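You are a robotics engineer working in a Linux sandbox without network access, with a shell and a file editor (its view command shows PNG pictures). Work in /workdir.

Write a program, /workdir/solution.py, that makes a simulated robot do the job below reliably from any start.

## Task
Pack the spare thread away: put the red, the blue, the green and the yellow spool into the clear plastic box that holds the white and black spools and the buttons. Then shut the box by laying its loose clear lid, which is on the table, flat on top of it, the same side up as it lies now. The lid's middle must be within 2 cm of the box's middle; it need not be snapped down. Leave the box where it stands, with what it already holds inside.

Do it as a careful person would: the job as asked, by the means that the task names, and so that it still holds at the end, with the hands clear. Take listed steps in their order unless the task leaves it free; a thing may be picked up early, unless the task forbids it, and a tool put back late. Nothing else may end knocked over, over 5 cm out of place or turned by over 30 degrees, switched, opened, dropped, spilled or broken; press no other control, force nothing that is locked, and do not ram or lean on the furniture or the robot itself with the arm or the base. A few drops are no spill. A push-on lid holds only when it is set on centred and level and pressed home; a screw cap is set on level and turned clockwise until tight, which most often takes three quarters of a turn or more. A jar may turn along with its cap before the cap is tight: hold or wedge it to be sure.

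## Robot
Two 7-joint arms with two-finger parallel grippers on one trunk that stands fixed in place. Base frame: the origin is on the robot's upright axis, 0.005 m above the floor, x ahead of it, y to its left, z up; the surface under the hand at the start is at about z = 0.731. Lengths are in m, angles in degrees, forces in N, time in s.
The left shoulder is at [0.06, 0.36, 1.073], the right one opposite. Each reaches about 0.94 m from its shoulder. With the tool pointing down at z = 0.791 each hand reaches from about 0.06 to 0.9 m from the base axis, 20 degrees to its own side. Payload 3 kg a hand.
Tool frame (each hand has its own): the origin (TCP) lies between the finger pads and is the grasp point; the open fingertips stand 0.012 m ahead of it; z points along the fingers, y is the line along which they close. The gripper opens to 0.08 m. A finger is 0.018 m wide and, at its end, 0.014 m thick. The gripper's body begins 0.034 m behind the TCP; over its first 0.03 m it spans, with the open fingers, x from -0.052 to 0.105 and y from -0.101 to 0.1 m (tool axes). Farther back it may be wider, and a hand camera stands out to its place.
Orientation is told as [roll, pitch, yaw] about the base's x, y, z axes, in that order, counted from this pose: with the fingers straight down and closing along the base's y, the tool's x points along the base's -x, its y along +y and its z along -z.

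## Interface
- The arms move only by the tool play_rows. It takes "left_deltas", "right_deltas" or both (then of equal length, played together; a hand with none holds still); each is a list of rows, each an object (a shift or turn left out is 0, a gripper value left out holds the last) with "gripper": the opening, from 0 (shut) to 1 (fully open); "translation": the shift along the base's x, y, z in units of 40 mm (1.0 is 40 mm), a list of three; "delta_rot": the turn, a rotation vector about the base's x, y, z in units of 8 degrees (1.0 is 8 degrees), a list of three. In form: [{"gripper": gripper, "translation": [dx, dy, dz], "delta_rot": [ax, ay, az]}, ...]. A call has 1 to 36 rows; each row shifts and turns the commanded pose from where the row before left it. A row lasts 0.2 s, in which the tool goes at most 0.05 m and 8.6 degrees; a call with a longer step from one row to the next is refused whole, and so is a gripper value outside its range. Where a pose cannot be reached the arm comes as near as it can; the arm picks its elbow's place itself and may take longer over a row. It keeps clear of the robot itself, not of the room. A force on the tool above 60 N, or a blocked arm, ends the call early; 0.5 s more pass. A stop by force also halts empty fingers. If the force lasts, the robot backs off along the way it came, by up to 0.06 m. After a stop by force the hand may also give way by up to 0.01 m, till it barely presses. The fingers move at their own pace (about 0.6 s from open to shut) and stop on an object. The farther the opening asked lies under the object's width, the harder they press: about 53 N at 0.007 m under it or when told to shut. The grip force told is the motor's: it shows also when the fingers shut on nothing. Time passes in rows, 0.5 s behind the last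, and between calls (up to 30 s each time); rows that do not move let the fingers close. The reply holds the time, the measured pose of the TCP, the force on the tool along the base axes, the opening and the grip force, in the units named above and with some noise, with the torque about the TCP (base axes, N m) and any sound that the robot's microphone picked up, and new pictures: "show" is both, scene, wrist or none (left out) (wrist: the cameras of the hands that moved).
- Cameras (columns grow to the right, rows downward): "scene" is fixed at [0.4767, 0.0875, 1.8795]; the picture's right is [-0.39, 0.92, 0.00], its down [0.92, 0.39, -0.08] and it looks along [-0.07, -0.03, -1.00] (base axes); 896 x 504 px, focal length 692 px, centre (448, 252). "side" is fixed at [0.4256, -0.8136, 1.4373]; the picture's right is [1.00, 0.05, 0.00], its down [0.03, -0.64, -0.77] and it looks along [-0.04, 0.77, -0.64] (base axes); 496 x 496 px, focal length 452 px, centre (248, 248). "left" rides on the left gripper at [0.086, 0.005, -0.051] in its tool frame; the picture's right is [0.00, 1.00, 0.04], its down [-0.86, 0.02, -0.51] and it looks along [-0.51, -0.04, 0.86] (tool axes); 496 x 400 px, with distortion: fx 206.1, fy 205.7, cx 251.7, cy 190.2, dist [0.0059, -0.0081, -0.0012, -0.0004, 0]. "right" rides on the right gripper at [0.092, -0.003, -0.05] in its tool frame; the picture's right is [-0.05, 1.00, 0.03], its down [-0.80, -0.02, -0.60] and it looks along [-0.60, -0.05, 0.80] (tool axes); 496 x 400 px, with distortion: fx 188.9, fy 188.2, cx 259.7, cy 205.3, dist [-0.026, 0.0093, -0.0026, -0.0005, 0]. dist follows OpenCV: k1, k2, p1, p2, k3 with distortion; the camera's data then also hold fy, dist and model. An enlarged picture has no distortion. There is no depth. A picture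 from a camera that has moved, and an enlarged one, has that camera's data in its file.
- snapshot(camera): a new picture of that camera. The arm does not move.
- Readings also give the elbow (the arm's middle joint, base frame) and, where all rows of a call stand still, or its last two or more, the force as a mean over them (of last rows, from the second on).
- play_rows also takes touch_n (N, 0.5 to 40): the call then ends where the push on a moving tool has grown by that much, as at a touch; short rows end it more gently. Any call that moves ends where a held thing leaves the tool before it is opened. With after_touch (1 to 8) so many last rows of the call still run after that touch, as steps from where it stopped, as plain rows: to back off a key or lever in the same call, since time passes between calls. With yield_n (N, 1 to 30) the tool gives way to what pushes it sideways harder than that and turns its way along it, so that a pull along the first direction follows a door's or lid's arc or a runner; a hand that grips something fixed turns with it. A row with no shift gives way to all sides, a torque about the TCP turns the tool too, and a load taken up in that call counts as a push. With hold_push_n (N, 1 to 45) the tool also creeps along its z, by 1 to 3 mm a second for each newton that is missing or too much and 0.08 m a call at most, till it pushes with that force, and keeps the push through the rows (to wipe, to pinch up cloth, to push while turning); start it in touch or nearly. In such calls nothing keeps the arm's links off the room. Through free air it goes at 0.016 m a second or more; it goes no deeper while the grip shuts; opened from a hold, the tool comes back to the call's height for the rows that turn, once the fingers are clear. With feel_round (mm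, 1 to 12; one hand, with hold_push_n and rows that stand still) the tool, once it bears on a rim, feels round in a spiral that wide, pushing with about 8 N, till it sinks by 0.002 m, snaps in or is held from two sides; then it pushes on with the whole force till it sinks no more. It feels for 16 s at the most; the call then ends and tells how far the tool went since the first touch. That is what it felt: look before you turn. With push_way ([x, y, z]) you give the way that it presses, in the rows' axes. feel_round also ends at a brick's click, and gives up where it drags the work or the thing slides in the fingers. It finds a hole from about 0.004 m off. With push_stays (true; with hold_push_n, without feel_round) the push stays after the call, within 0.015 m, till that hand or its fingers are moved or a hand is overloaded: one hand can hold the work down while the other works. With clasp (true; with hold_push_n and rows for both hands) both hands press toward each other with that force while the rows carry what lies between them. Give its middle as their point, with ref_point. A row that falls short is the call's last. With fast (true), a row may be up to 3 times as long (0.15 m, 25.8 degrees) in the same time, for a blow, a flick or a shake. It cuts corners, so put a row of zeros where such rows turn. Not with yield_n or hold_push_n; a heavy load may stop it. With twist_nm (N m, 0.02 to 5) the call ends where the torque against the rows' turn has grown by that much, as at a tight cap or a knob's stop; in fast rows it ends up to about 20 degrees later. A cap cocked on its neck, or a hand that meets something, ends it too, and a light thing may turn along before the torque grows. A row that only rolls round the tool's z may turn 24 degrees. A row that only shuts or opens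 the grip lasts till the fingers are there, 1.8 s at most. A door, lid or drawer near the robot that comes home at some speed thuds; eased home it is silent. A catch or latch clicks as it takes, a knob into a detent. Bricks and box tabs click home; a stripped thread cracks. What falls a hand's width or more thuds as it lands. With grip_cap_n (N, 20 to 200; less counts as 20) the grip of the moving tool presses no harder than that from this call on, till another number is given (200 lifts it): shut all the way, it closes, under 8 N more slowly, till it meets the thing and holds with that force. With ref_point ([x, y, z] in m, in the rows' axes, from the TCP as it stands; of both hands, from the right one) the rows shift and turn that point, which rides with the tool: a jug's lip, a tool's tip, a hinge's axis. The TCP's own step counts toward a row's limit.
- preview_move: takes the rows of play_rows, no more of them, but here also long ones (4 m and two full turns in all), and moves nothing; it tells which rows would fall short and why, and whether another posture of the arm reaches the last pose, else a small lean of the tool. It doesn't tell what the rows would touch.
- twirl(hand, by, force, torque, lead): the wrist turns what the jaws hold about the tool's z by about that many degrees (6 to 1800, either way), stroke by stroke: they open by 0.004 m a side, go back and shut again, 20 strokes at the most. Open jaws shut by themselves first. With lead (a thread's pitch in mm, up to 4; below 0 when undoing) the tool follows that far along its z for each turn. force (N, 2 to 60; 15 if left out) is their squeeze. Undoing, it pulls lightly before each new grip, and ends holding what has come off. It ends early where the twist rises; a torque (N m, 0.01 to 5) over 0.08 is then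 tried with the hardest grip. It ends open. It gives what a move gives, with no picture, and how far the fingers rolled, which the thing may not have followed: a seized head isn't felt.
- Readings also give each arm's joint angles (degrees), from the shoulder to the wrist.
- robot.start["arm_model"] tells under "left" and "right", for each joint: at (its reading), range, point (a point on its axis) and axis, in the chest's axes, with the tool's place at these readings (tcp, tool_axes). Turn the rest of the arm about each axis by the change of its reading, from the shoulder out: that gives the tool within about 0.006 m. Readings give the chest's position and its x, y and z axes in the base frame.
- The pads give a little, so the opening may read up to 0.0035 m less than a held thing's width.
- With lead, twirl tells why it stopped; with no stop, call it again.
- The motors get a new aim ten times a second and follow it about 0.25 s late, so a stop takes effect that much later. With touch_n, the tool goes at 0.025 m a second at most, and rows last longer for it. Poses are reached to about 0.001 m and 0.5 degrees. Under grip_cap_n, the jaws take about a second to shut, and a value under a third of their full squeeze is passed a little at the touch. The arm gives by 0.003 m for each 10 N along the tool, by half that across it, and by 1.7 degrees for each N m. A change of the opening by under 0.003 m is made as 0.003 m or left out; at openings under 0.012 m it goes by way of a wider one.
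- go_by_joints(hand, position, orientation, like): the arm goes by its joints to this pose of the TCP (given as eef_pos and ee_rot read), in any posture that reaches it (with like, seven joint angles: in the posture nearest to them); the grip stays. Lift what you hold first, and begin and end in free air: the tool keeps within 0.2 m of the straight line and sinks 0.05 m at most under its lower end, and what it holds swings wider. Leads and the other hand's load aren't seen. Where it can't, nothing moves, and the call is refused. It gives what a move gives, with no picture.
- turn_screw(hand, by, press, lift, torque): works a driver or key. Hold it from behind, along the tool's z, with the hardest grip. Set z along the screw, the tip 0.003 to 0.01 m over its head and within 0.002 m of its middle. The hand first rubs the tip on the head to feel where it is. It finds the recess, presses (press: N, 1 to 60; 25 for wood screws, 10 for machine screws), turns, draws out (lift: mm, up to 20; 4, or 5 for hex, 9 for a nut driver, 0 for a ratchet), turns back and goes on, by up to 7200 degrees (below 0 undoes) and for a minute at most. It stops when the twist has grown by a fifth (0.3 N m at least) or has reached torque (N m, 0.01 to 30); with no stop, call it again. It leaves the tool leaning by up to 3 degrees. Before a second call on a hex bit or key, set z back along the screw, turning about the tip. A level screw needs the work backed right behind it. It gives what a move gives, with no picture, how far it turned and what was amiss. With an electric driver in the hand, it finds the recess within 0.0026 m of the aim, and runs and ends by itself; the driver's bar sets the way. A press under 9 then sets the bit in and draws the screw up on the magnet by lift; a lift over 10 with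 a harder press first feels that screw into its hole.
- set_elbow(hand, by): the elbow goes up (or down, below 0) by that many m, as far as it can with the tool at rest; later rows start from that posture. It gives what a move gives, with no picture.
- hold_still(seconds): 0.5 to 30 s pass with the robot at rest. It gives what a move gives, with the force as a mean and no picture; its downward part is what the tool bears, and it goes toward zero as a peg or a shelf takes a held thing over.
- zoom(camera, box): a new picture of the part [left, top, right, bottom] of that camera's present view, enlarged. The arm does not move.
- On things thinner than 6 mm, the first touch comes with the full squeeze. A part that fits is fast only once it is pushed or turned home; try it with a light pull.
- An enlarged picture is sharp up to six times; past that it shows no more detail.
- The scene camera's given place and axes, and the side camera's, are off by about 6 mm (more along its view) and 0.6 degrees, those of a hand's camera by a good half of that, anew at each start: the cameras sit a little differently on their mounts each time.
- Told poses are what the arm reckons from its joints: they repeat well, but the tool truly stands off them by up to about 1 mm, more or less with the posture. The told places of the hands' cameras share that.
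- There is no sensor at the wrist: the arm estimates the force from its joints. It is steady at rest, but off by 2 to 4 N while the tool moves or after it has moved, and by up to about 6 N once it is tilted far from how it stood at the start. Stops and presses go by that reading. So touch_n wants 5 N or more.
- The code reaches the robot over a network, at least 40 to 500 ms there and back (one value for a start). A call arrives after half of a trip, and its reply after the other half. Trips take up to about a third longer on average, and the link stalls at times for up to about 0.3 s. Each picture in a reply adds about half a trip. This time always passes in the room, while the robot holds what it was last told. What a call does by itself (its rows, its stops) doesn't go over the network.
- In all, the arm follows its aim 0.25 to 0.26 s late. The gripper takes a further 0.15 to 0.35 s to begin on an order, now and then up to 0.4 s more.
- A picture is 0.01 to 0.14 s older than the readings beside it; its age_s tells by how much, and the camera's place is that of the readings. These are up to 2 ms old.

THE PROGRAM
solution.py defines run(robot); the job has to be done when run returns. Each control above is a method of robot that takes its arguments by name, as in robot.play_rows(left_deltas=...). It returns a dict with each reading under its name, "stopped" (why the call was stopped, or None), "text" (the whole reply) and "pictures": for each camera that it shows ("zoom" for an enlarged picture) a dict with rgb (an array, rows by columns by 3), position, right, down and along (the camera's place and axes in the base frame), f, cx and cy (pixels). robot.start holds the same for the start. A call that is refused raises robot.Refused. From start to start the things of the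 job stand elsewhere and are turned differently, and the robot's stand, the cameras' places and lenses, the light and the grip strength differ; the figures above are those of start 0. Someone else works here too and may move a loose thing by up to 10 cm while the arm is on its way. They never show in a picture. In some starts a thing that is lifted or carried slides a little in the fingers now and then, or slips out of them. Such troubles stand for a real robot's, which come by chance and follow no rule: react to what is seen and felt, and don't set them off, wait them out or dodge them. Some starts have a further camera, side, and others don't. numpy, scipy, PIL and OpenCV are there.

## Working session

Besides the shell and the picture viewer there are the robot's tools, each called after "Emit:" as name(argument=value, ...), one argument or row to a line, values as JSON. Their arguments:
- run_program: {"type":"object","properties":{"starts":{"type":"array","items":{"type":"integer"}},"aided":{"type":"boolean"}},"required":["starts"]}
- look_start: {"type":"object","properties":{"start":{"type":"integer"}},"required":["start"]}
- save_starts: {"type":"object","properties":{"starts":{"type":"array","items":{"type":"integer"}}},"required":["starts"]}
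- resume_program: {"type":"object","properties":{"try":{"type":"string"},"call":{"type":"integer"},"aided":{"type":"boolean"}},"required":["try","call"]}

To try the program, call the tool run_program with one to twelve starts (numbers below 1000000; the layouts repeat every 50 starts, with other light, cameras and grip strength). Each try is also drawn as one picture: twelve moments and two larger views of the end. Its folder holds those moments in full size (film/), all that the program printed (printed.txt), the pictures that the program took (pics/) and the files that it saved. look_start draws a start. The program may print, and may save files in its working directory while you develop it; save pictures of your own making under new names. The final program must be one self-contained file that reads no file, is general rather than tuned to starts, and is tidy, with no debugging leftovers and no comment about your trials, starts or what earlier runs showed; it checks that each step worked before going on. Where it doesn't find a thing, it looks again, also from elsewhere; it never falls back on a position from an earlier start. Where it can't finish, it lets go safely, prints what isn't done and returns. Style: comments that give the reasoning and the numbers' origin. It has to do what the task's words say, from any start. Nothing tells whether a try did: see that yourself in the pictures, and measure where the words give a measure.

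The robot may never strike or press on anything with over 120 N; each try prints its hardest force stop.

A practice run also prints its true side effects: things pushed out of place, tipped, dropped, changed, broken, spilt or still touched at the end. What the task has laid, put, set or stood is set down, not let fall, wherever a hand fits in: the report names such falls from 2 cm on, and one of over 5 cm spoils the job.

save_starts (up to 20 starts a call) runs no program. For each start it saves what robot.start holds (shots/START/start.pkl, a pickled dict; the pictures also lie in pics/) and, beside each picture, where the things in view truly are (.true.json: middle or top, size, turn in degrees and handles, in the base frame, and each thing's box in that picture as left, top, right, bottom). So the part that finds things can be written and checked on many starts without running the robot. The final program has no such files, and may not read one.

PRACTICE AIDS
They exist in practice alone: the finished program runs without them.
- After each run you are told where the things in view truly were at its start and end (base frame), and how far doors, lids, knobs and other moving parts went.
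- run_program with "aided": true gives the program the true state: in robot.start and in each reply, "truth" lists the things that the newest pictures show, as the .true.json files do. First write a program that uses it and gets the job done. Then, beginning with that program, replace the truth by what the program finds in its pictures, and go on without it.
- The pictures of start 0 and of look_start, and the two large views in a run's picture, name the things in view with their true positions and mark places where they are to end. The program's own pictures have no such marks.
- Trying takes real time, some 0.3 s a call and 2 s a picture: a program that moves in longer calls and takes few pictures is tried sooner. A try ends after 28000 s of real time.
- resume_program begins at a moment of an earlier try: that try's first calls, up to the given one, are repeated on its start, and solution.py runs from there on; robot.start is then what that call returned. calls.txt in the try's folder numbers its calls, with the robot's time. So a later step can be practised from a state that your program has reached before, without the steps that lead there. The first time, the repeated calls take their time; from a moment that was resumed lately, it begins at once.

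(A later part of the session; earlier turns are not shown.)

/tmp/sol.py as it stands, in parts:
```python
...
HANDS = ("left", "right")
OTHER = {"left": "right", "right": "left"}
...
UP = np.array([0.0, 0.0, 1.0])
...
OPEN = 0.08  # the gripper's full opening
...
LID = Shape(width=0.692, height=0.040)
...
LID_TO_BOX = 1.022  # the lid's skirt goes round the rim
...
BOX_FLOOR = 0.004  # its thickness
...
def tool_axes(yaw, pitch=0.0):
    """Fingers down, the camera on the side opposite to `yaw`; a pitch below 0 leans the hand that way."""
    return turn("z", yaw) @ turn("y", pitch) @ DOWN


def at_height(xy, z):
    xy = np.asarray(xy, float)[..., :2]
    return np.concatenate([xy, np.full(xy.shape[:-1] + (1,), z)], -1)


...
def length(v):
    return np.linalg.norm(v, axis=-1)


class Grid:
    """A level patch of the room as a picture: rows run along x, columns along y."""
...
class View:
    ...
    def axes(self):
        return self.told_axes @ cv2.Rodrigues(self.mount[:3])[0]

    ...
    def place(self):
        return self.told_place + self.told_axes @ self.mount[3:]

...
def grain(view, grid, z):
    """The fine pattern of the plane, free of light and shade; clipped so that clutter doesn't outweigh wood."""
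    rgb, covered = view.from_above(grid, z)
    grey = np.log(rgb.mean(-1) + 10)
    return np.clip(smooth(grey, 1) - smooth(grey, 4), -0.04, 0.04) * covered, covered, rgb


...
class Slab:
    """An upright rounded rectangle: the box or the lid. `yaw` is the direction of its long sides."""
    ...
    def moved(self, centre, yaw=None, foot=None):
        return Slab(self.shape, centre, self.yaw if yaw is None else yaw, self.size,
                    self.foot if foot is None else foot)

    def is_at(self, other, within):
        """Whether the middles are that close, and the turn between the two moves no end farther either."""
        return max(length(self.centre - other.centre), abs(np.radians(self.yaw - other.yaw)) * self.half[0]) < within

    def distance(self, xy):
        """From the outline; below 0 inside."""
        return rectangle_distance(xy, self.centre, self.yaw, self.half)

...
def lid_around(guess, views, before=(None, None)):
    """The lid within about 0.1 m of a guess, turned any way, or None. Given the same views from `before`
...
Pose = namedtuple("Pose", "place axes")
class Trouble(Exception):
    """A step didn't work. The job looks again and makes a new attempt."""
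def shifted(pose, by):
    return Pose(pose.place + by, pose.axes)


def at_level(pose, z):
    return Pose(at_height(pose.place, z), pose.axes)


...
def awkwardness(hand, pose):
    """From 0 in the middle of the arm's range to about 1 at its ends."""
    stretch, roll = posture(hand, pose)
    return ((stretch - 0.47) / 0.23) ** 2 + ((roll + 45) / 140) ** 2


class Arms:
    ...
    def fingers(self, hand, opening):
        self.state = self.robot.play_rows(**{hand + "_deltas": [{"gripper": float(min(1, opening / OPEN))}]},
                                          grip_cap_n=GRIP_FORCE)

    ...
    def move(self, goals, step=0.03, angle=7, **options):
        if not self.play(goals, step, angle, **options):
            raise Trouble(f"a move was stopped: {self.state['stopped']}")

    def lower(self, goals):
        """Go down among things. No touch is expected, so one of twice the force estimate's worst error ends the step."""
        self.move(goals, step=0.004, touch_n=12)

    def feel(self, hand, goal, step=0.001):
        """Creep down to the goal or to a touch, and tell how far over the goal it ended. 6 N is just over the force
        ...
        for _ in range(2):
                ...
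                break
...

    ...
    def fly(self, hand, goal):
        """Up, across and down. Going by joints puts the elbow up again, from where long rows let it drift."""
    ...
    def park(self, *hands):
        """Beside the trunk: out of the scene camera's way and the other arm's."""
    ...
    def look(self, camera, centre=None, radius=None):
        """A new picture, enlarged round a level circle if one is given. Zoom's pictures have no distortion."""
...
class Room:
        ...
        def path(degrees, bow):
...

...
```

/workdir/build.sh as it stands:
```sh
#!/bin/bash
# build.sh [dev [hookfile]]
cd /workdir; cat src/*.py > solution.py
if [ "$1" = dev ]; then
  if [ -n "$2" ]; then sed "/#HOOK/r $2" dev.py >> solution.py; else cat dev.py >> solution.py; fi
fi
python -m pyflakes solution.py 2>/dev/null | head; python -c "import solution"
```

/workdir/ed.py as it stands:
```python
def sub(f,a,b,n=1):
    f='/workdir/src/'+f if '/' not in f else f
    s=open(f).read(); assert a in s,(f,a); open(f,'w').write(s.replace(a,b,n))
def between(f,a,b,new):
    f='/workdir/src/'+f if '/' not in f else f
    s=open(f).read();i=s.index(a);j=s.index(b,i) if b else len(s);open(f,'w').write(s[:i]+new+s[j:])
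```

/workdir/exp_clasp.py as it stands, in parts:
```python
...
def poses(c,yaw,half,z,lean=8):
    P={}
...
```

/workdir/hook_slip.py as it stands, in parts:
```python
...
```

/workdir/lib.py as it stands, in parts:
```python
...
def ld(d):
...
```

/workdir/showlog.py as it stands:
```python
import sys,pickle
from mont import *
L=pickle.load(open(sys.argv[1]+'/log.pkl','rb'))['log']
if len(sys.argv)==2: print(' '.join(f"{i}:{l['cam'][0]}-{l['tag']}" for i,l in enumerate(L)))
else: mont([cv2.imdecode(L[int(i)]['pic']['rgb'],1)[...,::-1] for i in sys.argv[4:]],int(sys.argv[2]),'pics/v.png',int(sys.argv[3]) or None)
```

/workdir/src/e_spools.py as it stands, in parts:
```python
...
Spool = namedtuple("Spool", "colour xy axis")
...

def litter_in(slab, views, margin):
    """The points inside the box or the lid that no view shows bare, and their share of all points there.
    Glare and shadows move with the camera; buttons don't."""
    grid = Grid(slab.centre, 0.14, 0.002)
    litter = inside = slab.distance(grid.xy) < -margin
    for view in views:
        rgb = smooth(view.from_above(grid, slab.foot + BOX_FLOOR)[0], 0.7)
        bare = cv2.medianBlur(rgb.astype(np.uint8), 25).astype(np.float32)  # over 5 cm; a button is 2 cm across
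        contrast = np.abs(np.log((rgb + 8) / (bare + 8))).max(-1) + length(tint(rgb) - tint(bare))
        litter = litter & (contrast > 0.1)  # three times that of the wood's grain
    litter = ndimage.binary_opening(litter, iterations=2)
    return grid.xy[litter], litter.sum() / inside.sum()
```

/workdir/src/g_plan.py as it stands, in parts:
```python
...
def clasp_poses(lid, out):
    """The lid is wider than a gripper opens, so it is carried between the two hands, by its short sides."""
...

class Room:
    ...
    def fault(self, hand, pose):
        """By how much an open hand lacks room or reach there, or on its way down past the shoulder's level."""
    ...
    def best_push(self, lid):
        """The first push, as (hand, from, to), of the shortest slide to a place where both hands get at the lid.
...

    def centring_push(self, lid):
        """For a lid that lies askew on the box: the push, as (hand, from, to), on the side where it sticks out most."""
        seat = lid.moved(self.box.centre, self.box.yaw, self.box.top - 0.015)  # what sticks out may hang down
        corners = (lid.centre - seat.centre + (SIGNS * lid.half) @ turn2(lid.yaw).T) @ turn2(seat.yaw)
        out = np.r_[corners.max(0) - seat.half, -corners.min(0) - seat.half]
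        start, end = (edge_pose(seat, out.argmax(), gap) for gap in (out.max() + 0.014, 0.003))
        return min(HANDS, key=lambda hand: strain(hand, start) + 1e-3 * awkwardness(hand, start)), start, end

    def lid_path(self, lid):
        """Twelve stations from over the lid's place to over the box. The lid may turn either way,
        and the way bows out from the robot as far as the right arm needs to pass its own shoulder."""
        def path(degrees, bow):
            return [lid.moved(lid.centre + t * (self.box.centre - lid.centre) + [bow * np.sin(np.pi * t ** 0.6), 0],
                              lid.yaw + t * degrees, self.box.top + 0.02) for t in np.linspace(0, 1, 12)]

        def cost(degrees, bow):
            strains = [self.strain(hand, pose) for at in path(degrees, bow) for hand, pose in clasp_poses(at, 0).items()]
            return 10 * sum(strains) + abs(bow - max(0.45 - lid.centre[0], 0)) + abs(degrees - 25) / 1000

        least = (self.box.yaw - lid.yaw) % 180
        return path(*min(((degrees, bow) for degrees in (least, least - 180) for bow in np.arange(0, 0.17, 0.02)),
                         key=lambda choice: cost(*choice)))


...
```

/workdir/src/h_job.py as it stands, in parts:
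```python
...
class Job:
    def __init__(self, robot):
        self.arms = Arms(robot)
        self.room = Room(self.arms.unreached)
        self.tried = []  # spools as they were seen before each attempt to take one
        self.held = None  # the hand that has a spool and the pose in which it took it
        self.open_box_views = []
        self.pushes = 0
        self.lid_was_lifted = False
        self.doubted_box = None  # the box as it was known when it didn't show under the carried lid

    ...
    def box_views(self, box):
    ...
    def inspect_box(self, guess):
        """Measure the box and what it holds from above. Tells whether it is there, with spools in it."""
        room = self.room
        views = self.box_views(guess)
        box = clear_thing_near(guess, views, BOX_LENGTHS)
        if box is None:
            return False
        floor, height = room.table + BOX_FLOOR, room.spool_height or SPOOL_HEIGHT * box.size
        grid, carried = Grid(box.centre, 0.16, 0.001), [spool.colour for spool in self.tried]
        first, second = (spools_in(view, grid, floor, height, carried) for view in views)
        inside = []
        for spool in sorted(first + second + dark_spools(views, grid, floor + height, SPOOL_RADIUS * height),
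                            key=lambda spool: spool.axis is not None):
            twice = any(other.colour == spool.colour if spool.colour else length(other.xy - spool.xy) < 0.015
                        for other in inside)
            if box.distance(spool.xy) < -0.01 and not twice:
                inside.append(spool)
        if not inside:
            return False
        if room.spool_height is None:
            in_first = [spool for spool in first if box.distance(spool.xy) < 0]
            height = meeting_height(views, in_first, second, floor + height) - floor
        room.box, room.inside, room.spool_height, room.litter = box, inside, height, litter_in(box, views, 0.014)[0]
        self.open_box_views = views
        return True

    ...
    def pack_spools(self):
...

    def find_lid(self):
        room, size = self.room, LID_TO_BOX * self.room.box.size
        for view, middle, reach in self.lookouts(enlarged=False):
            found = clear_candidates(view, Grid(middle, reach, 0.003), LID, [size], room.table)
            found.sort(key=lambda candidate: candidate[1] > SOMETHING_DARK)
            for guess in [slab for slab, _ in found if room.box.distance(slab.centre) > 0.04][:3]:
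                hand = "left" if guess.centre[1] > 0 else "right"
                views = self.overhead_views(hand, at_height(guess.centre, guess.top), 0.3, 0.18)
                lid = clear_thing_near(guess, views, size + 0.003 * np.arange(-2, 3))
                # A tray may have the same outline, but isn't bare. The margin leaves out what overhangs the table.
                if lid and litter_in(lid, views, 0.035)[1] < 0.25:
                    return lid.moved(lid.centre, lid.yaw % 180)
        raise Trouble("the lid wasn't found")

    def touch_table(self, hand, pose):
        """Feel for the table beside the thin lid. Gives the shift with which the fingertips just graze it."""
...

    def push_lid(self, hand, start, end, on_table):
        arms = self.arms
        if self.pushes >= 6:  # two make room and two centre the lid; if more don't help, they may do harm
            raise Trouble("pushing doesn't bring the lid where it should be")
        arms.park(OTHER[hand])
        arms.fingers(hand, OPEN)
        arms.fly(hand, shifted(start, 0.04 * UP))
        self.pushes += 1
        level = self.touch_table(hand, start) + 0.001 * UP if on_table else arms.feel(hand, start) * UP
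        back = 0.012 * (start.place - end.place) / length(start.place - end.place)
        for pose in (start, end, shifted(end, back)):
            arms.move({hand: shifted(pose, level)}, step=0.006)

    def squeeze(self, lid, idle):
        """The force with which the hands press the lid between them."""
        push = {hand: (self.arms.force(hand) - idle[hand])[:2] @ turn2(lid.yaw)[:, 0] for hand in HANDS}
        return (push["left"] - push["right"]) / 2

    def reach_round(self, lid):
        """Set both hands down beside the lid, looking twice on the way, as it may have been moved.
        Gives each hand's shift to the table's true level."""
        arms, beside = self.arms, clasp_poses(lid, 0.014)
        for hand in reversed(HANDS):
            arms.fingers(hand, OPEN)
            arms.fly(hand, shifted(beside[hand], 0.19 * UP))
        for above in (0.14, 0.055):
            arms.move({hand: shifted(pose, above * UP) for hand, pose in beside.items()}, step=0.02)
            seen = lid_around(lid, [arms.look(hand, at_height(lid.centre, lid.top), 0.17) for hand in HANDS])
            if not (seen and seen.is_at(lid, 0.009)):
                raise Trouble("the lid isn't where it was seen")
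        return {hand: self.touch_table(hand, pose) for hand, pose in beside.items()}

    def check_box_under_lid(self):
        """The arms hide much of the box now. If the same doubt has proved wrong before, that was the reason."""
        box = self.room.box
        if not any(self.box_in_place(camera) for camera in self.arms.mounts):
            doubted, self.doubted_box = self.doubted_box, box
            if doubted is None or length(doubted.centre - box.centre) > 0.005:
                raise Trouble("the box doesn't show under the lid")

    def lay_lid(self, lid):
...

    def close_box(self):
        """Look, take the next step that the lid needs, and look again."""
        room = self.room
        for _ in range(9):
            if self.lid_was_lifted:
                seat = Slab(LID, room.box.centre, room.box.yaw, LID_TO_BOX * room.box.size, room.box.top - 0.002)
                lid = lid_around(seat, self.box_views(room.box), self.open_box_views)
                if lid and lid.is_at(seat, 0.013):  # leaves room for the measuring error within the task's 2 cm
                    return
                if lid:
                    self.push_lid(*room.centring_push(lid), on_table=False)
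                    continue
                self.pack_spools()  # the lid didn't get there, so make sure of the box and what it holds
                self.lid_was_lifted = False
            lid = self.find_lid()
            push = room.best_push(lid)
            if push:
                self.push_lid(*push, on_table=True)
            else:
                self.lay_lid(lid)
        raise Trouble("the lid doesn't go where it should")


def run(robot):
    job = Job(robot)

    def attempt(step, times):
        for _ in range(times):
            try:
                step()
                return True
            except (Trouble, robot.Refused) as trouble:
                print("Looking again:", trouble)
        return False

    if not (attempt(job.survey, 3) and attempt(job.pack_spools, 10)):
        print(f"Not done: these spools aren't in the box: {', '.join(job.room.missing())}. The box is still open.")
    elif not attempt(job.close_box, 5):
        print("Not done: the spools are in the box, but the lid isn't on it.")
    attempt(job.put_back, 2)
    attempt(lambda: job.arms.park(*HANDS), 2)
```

```bash
cd /workdir && cat > /tmp/e.py <<'E'
import sys;sys.path.insert(0,'/workdir')
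from ed import *
sub('e_spools.py','''def litter_in(''','''def drift(spools, top, earlier, later):
    """How far the spools have moved, all alike and by up to 5 cm, between views from the same poses.
    Matching the pattern of their tops works through the lid too."""
    places = np.array([spool.xy for spool in spools])
    inner, outer = Grid(places.mean(0), 0.14, 0.002), Grid(places.mean(0), 0.19, 0.002)
    tops = length(inner.xy[:, :, None] - places).min(-1) < 0.017
    match = sum(cv2.matchTemplate(grain(b, outer, top)[0], grain(a, inner, top)[0] * tops, cv2.TM_CCORR)
                for a, b in zip(earlier, later))
    return outer.xy[np.unravel_index(match.argmax(), match.shape)] - inner.origin


def litter_in(''')
E
python /tmp/e.py; cat > t33.py <<'E'
from lib import *
import re
for d in sorted(glob.glob('runs/01[4569]*')):
    L,z=ld(d);V=[l['v'] for l in L if l['tag']=='close_box'][-2:];B=[l['v'] for l in L if l['tag']=='inspect_box'][-2:]
    if not V: continue
    T=[l for l in open(d+'/log.txt') if 'inspect_box True' in l]
    S=[Spool(None,np.array([float(a),float(b)]),None) for a,b in re.findall(r' [-rgby]\(([-0-9.]+),([-0-9.]+)\)',T[-1])]
    h=float(re.search(r' (0\.0[45]\d*) \[',T[-1]).group(1))
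    print(d[14:],(1000*drift(S,z+.004+h,B,V)).round(),end='; ')
E
python t33.py; grep inspect_box runs/016_start26/log.txt | tail -1; tail -18 runs/016_start26/log.txt | cut -c1-120; python showlog.py runs/016_start26 4 380 37 38 -2 -1
```

```text
10 [0. 0.]; 11 [0. 0.]; 56 [0. 0.]; 7 [0. 0.]; 71 [0. 0.]; 73 [0. 0.]; 8 [2. 0.]; 9 [0. 0.]; 12 [0. 0.]; 13 [0. 0.]; 14 [0. 0.]; 15 [0. 0.]; 16 [0. 0.]; 17 [0. 0.]; 19 [0. 0.]; 20 [0. 0.]; 22 [0. 0.]; 24 [-2.  0.]; 25 [0. 2.]; 26 [0. 2.]; 27 [0. 0.]; 28 [0. 0.]; 29 [0. 0.]; 115 [0. 0.]; 116 [ 4. -6.]; 119 [0. 0.]; 122 [ 0. 14.]; 124 [0. 2.]; 126 [0. 0.]; 162|283.8 [38] inspect_box True [0.5201, -0.0098, 153.7182, 0.2309] y(0.452,-0.032) -(0.511,-0.029) g(0.512,0.010) r(0.546,-0.073) -(0.574,0.004) b(0.587,-0.049) 0.0502 [] 2301 []
197|343.8 [45] lid_path [0.419, -0.437] [0.496, -0.282] [0.52, -0.01] 68 0.0 fault 0.0
198|347.4 [45] squeeze 20.6 [-1.0, 20.0, -0.0] [-0.0, -21.0, -2.0]
199|349.9 [45] squeeze 20.7 [-5.0, 19.0, -0.0] [2.0, -23.0, 0.0]
200|352.1 [45] squeeze 21.8 [-5.0, 21.0, 2.0] [3.0, -22.0, -1.0]
201|354.2 [45] squeeze 21.7 [-6.0, 18.0, 0.0] [6.0, -23.0, -0.0]
202|356.2 [45] squeeze 20.8 [-8.0, 16.0, -0.0] [8.0, -22.0, 0.0]
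203|358.2 [45] squeeze 22.2 [-11.0, 18.0, -1.0] [10.0, -22.0, -2.0]
204|360.3 [45] squeeze 21.5 [-12.0, 16.0, -2.0] [11.0, -20.0, -2.0]
205|362.3 [45] squeeze 20.2 [-14.0, 13.0, 0.0] [14.0, -17.0, -0.0]
206|364.6 [45] squeeze 21.4 [-16.0, 14.0, -0.0] [15.0, -16.0, -1.0]
207|366.8 [45] squeeze 21.0 [-16.0, 10.0, 0.0] [18.0, -15.0, -1.0]
208|369.1 [45] squeeze 20.8 [-17.0, 9.0, -0.0] [18.0, -12.0, 0.0]
209|371.3 [45] squeeze 19.3 [-18.0, 6.0, -2.0] [18.0, -10.0, -1.0]
210|371.3 [46] box_in_place False
212|372.7 [47] box_in_place True
223|392.7 outlines [0.99, 0.35, 0.33] [0.5161, -0.0078, 153.7182, 0.236]
223|392.7 [49] lid_around [0.5161, -0.0078, 153.7182, 0.236] [-4.0, 2.0, 0.0]
224|397.9 END cpu 33
```

View /workdir/pics/v.png

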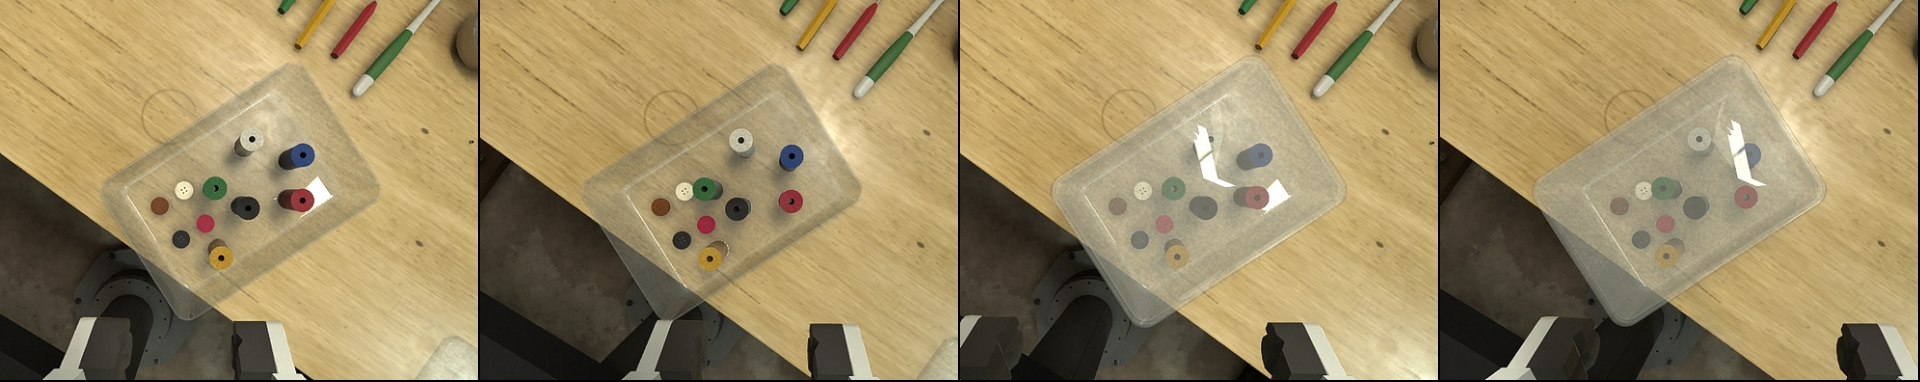

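```bash
cd /workdir && cat > /tmp/e.py <<'E'
import sys;sys.path.insert(0,'/workdir')
from ed import *
between('g_plan.py','    def centring_push(','    def lid_path(','''    def crowds_box(self, lid):
        """Whether there is less room between lid and box than two fingers' widths."""
        points = Grid(lid.centre, 0.15, 0.004).xy
        return self.box.distance(points[lid.distance(points) < 0]).min() < 0.036

    def best_drag(self, lid):
        """(hand, pose, shift) that draws the lid along the table, away from the box, with the fingertips on its middle."""
        way = np.array([0.01, np.copysign(0.06, lid.centre[1] - self.box.centre[1]), 0])
        poses = [Pose(at_height(lid.centre, lid.top + 0.012), tool_axes(yaw)) for yaw in range(0, 360, 10)]

        def cost(hand, pose):  # side by side as seen from the box, both fingers touch a lid that leans on it
            in_line = abs((lid.centre - self.box.centre) @ pose.axes[:2, 1])
            return self.fault(hand, pose) + self.fault(hand, shifted(pose, way)) + 0.05 * in_line + 1e-3 * awkwardness(hand, pose)

        return *min(product(HANDS, poses), key=lambda choice: cost(*choice)), way

''')
sub('h_job.py','''        self.open_box_views = []
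''','''        self.open_box = None  # the box, its spools and the views of them, as last seen without the lid
''')
sub('h_job.py','self.open_box_views = views','self.open_box = box, inside, views')
sub('h_job.py','''    def find_lid(self):
''','''    def find_lid(self):
        """The lid on the table, with its side 0 to the left."""
''')
sub('h_job.py','''                    return lid.moved(lid.centre, lid.yaw % 180)
''','''                    return lid.moved(lid.centre, lid.yaw % 180)
                if self.lid_slipped and room.crowds_box(guess) and litter_in(guess, views, 0.035)[1] < 0.05:
                    return guess  # it leans on the box, so the close views don't agree on its outline
''')
between('h_job.py','    def push_lid(','    def squeeze(','''    def approach_lid(self, hand, pose):
        """Bring one open hand to where a slide of the lid begins."""
        if self.slides >= 6:  # two or three make room; if twice as many don't, more may do harm
            raise Trouble("sliding doesn't bring the lid where both hands get at it")
        self.arms.park(OTHER[hand])
        self.arms.fingers(hand, OPEN)
        self.arms.fly(hand, pose)
        self.slides += 1

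    def push_lid(self, hand, start, end):
        self.approach_lid(hand, shifted(start, 0.055 * UP))
        level = self.touch_table(hand, start) + 0.001 * UP
        back = 0.012 * (start.place - end.place) / length(start.place - end.place)
        for pose in (start, end, shifted(end, back)):
            self.arms.move({hand: shifted(pose, level)}, step=0.006)

    def drag_lid(self, hand, pose, way):
        """The pads grip the lid better than the table does. Keeping the push up, they follow a leaning lid down."""
        arms = self.arms
        self.approach_lid(hand, at_level(pose, self.room.box.top + 0.05))
        arms.feel(hand, shifted(pose, -0.003 * UP))
        arms.move({hand: shifted(arms.aim[hand], way)}, step=0.002, hold_push_n=8)
        arms.aim[hand] = arms.pose(hand)

''')
sub('h_job.py','''        self.pushes = 0
        self.lid_was_lifted = False
''','''        self.slides = 0  # of the lid on the table
        self.lid_was_lifted = self.lid_slipped = False
''')
between('h_job.py','''        """Set both hands down beside''','    def check_box_under_lid','''        """Set both hands down beside the lid, looking twice on the way, as it may have been moved.
        Gives each hand's shift from the level of the lid's foot to the one at which it can close in."""
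        arms, box, beside = self.arms, self.room.box, clasp_poses(lid, 0.014)
        for hand in reversed(HANDS):
            arms.fingers(hand, OPEN)
            arms.fly(hand, shifted(beside[hand], 0.19 * UP))
        if lid.foot > box.foot:
            # It lies askew on the box. A hand has to stay over the rim, but an end that sticks out hangs a little lower.
            level = {hand: UP * (0.003 if box.distance(pose.place[:2]) < 0.02 else -0.003)
                     for hand, pose in clasp_poses(lid, 0).items()}
            arms.lower({hand: shifted(pose, level[hand]) for hand, pose in beside.items()})
            return level
        for above in (0.14, 0.055):
            arms.move({hand: shifted(pose, above * UP) for hand, pose in beside.items()}, step=0.02)
            seen = lid_around(lid, [arms.look(hand, at_height(lid.centre, lid.top), 0.17) for hand in HANDS])
            if not (seen and seen.is_at(lid, 0.009)):
                raise Trouble("the lid isn't where it was seen")
        return {hand: self.touch_table(hand, pose) for hand, pose in beside.items()}

''')
between('h_job.py','    def close_box(','def run(','''    def lid_on_box(self):
        """The lid if it lies on the box in any way, else None. It may have nudged the box, so the box is followed."""
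        room, (box, inside, before) = self.room, self.open_box
        views = self.box_views(box)
        shift = drift(inside, room.table + BOX_FLOOR + room.spool_height, before, views)
        room.box, room.inside = box.moved(box.centre + shift), [spool._replace(xy=spool.xy + shift) for spool in inside]
        return lid_around(Slab(LID, room.box.centre, box.yaw, LID_TO_BOX * box.size, box.top - 0.002), views, before)

    def close_box(self):
        """Look, take the next step that the lid needs, and look again."""
        room = self.room
        for _ in range(9):
            if self.lid_was_lifted:
                lid = self.lid_on_box()
                if lid and lid.is_at(room.box, 0.011):  # leaves room for the measuring error within the task's 2 cm
                    return
                if lid:
                    self.lay_lid(lid.moved(lid.centre, lid.yaw % 180))
                    continue
                self.pack_spools()  # the lid didn't get there, so make sure of the box and what it holds
                self.lid_was_lifted, self.lid_slipped = False, True
            lid = self.find_lid()
            if room.crowds_box(lid):
                self.drag_lid(*room.best_drag(lid))
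            elif push := room.best_push(lid):
                self.push_lid(*push)
            else:
                self.lay_lid(lid)
        raise Trouble("the lid doesn't go where it should")


''')
E
python /tmp/e.py; ./build.sh dev hook_slip.py
```

```text
(no output)
```

Emit:
run_program(
  starts=[122,124,115,116,126],
  aided=true,
)

```text
start 122: the program ran to its end; ended at 225 s after 141 calls; force stops 0; side effects: none; picture: runs/022_start122/film.png
truly, at the start (base frame, m): thread spool middle [0.416, 0.158, 0.728], turned -58.0 degrees; clear sewing box middle [0.528, 0.14, 0.74], turned 81.0 degrees; thread spool middle [0.452, 0.358, 0.728], turned 173.0 degrees; thread spool middle [0.423, 0.455, 0.728], turned 180.0 degrees; thread spool middle [0.525, 0.313, 0.728], turned -131.0 degrees; sewing box lid middle [0.404, -0.351, 0.709], turned -94.0 degrees; thread spool middle [0.554, 0.097, 0.732], turned 81.0 degrees; thread spool middle [0.509, 0.143, 0.732], turned 81.0 degrees; cleaning brush middle [0.704, -0.019, 0.713], turned -3.0 degrees; star screwdriver middle [0.715, 0.048, 0.71], turned -3.0 degrees; coat button middle [0.521, 0.184, 0.71], turned 81.0 degrees; cross-head screwdriver middle [0.741, 0.018, 0.71], turned -4.0 degrees; coat button middle [0.562, 0.177, 0.71], turned 81.0 degrees; flat screwdriver middle [0.717, 0.074, 0.71], turned 0.0 degrees; small steel dish middle [0.739, -0.116, 0.719], turned -94.0 degrees; black test lead plug middle [0.675, -0.298, 0.74], turned -94.0 degrees
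truly, at the end (base frame, m): thread spool middle [0.416, 0.158, 0.728], turned -58.0 degrees; clear sewing box middle [0.53, 0.154, 0.74], turned 80.0 degrees; thread spool middle [0.452, 0.358, 0.728], turned 173.0 degrees; thread spool middle [0.423, 0.455, 0.728], turned 180.0 degrees; thread spool middle [0.525, 0.313, 0.728], turned -131.0 degrees; sewing box lid middle [0.547, 0.129, 0.779], turned -100.0 degrees
truly, parts that move: multimeter dial turns from 0 (shut) to 100 (open) degrees: 0 at the start, 0 to 0 on the way, 0 at the end; soldering station switch turns from 0 (shut) to 16 (open) degrees: -0 at the start, -0 to -0 on the way, -0 at the end
Looking again: the right arm can't get there (it found no way there; nothing moved)
Looking again: the right arm can't get there (it found no way there; nothing moved)
Looking again: the right arm can't get there (it found no way there; nothing moved)
Looking again: the right arm can't get there (it found no way there; nothing moved)
Looking again: the right arm can't get there (it found no way there; nothing moved)
Not done: the spools are in the box, but the lid isn't on it.

start 124: the program ran to its end; ended at 200 s after 129 calls; force stops 0; side effects: sewing box lid was let fall 2 cm into its place; picture: runs/022_start124/film.png
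truly, at the start (base frame, m): thread spool middle [0.425, 0.402, 0.73], turned 120.0 degrees; clear sewing box middle [0.591, 0.22, 0.742], turned -98.0 degrees; thread spool middle [0.422, 0.246, 0.73], turned -82.0 degrees; thread spool middle [0.569, 0.469, 0.73], turned 156.0 degrees; thread spool middle [0.444, 0.494, 0.73], turned -68.0 degrees; sewing box lid middle [0.456, -0.273, 0.711], turned -91.0 degrees; coat button middle [0.553, 0.151, 0.712], turned -98.0 degrees; coat button middle [0.595, 0.145, 0.712], turned -98.0 degrees; coat button middle [0.557, 0.181, 0.712], turned -98.0 degrees; coat button middle [0.599, 0.175, 0.712], turned -98.0 degrees; thread spool middle [0.61, 0.217, 0.734], turned -98.0 degrees; cleaning brush middle [0.74, 0.048, 0.715], turned 13.0 degrees; cross-head screwdriver middle [0.747, 0.109, 0.712], turned -3.0 degrees; thread spool middle [0.564, 0.261, 0.734], turned -98.0 degrees; star screwdriver middle [0.745, 0.146, 0.712], turned 0.0 degrees; small steel dish middle [0.779, -0.018, 0.72], turned -91.0 degrees
truly, at the end (base frame, m): thread spool middle [0.425, 0.402, 0.73], turned 120.0 degrees; clear sewing box middle [0.591, 0.22, 0.742], turned -98.0 degrees; thread spool middle [0.422, 0.246, 0.73], turned -82.0 degrees; thread spool middle [0.569, 0.469, 0.73], turned 156.0 degrees; thread spool middle [0.444, 0.494, 0.73], turned -68.0 degrees; sewing box lid middle [0.564, 0.129, 0.78], turned -96.0 degrees; pen middle [0.173, 0.943, 0.891], turned -5.0 degrees
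truly, parts that move: multimeter dial turns from 0 (shut) to 100 (open) degrees: 0 at the start, 0 to 0 on the way, 0 at the end
Looking again: the lid slipped
Looking again: the right arm can't get there (it found no way there; nothing moved)
Looking again: the right arm can't get there (it found no way there; nothing moved)
Looking again: the right arm can't get there (it found no way there; nothing moved)
Looking again: the right arm can't get there (it found no way there; nothing moved)
Not done: the spools are in the box, but the lid isn't on it.

start 115: the program ran to its end; ended at 473 s after 240 calls; force stops 0; side effects: none; picture: runs/022_start115/film.png
truly, at the start (base frame, m): thread spool middle [0.481, 0.364, 0.757], turned 55.0 degrees; clear sewing box middle [0.533, 0.152, 0.768], turned 37.0 degrees; thread spool middle [0.65, 0.371, 0.757], turned -49.0 degrees; thread spool middle [0.557, 0.493, 0.757], turned 111.0 degrees; thread spool middle [0.5, 0.433, 0.757], turned -142.0 degrees; sewing box lid middle [0.427, -0.329, 0.736], turned -96.0 degrees; thread spool middle [0.522, 0.102, 0.761], turned 37.0 degrees; thread spool middle [0.521, 0.167, 0.761], turned 37.0 degrees; coat button middle [0.584, 0.155, 0.738], turned 37.0 degrees; star screwdriver middle [0.763, 0.066, 0.737], turned -5.0 degrees; cross-head screwdriver middle [0.775, 0.036, 0.737], turned 5.0 degrees; flat screwdriver middle [0.766, 0.093, 0.737], turned -2.0 degrees; coat button middle [0.61, 0.174, 0.738], turned 37.0 degrees; cleaning brush middle [0.796, -0.03, 0.74], turned 12.0 degrees; coat button middle [0.558, 0.189, 0.738], turned 37.0 degrees; coat button middle [0.584, 0.208, 0.738], turned 37.0 degrees
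truly, at the end (base frame, m): thread spool middle [0.481, 0.364, 0.757], turned 55.0 degrees; clear sewing box middle [0.534, 0.152, 0.768], turned 37.0 degrees; thread spool middle [0.65, 0.371, 0.757], turned -49.0 degrees; thread spool middle [0.557, 0.493, 0.757], turned 111.0 degrees; thread spool middle [0.5, 0.433, 0.757], turned -142.0 degrees; sewing box lid middle [0.533, 0.151, 0.805], turned -143.0 degrees; pen middle [0.28, 0.997, 0.919], turned 1.0 degrees; repair ticket middle [0.063, 1.011, 0.915], turned -58.0 degrees
truly, parts that move: multimeter dial turns from 0 (shut) to 100 (open) degrees: 0 at the start, 0 to 0 on the way, 0 at the end
Looking again: the lid slipped

start 116: the program ran to its end; ended at 226 s after 141 calls; force stops 0; side effects: none; picture: runs/022_start116/film.png
truly, at the start (base frame, m): thread spool middle [0.433, 0.125, 0.717], turned 12.0 degrees; clear sewing box middle [0.545, 0.117, 0.728], turned -96.0 degrees; thread spool middle [0.643, 0.396, 0.717], turned 179.0 degrees; thread spool middle [0.461, 0.362, 0.717], turned -15.0 degrees; thread spool middle [0.472, 0.464, 0.717], turned -152.0 degrees; sewing box lid middle [0.399, -0.332, 0.698], turned -96.0 degrees; thread spool middle [0.563, 0.115, 0.721], turned -96.0 degrees; coat button middle [0.552, 0.044, 0.699], turned -96.0 degrees; coat button middle [0.555, 0.074, 0.699], turned -96.0 degrees; coat button middle [0.51, 0.048, 0.699], turned -96.0 degrees; coat button middle [0.513, 0.079, 0.699], turned -96.0 degrees; thread spool middle [0.517, 0.157, 0.721], turned -96.0 degrees; cleaning brush middle [0.682, -0.031, 0.702], turned 0.0 degrees; cross-head screwdriver middle [0.708, 0.015, 0.699], turned -12.0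 degrees; star screwdriver middle [0.717, 0.052, 0.699], turned -5.0 degrees; flat screwdriver middle [0.714, 0.092, 0.699], turned 13.0 degrees
truly, at the end (base frame, m): thread spool middle [0.433, 0.125, 0.717], turned 12.0 degrees; clear sewing box middle [0.548, 0.103, 0.728], turned -97.0 degrees; thread spool middle [0.643, 0.396, 0.717], turned 179.0 degrees; thread spool middle [0.461, 0.362, 0.717], turned -15.0 degrees; thread spool middle [0.472, 0.464, 0.717], turned -152.0 degrees; sewing box lid middle [0.533, 0.104, 0.767], turned -84.0 degrees
truly, parts that move: multimeter dial turns from 0 (shut) to 100 (open) degrees: 0 at the start, 0 to 0 on the way, 0 at the end; soldering station switch turns from 0 (shut) to 16 (open) degrees: -0 at the start, -0 to -0 on the way, -0 at the end
Looking again: the right arm can't get there (it found no way there; nothing moved)
Looking again: the right arm can't get there (it found no way there; nothing moved)
Looking again: the right arm can't get there (it found no way there; nothing moved)
Looking again: the right arm can't get there (it found no way there; nothing moved)
Looking again: the right arm can't get there (it found no way there; nothing moved)
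Not done: the spools are in the box, but the lid isn't on it.

start 126: the program ran to its end; ended at 744 s after 375 calls; force stops 0; side effects: none; picture: runs/022_start126/film.png
truly, at the start (base frame, m): thread spool middle [0.571, 0.144, 0.824], turned 127.0 degrees; clear sewing box middle [0.519, -0.011, 0.838], turned 154.0 degrees; thread spool middle [0.427, 0.165, 0.824], turned -95.0 degrees; thread spool middle [0.5, 0.267, 0.824], turned -75.0 degrees; thread spool middle [0.488, 0.371, 0.824], turned 118.0 degrees; sewing box lid middle [0.419, -0.437, 0.803], turned -95.0 degrees; coat button middle [0.46, 0.054, 0.804], turned 154.0 degrees; coat button middle [0.491, 0.038, 0.804], turned 154.0 degrees; thread spool middle [0.573, 0.004, 0.828], turned 154.0 degrees; coat button middle [0.439, 0.011, 0.804], turned 154.0 degrees; coat button middle [0.47, -0.004, 0.804], turned 154.0 degrees; thread spool middle [0.51, -0.03, 0.828], turned 154.0 degrees; scrap circuit board middle [0.776, 0.227, 0.804], turned -94.0 degrees; scrap tray middle [0.779, 0.285, 0.814], turned -94.0 degrees; scrap circuit board middle [0.78, 0.286, 0.804], turned -94.0 degrees; scrap circuit board middle [0.784, 0.345, 0.804], turned -94.0 degrees
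truly, at the end (base frame, m): thread spool middle [0.571, 0.144, 0.824], turned 127.0 degrees; clear sewing box middle [0.52, -0.01, 0.838], turned 154.0 degrees; thread spool middle [0.427, 0.165, 0.824], turned -95.0 degrees; thread spool middle [0.5, 0.267, 0.824], turned -75.0 degrees; thread spool middle [0.488, 0.371, 0.824], turned 118.0 degrees; sewing box lid middle [0.52, -0.01, 0.878], turned -26.0 degrees
truly, parts that move: multimeter dial turns from 0 (shut) to 100 (open) degrees: 0 at the start, 0 to 0 on the way, 0 at the end
Looking again: the lid slipped
Looking again: the lid slipped
Looking again: the lid slipped
Looking again: the box doesn't show under the lid
```

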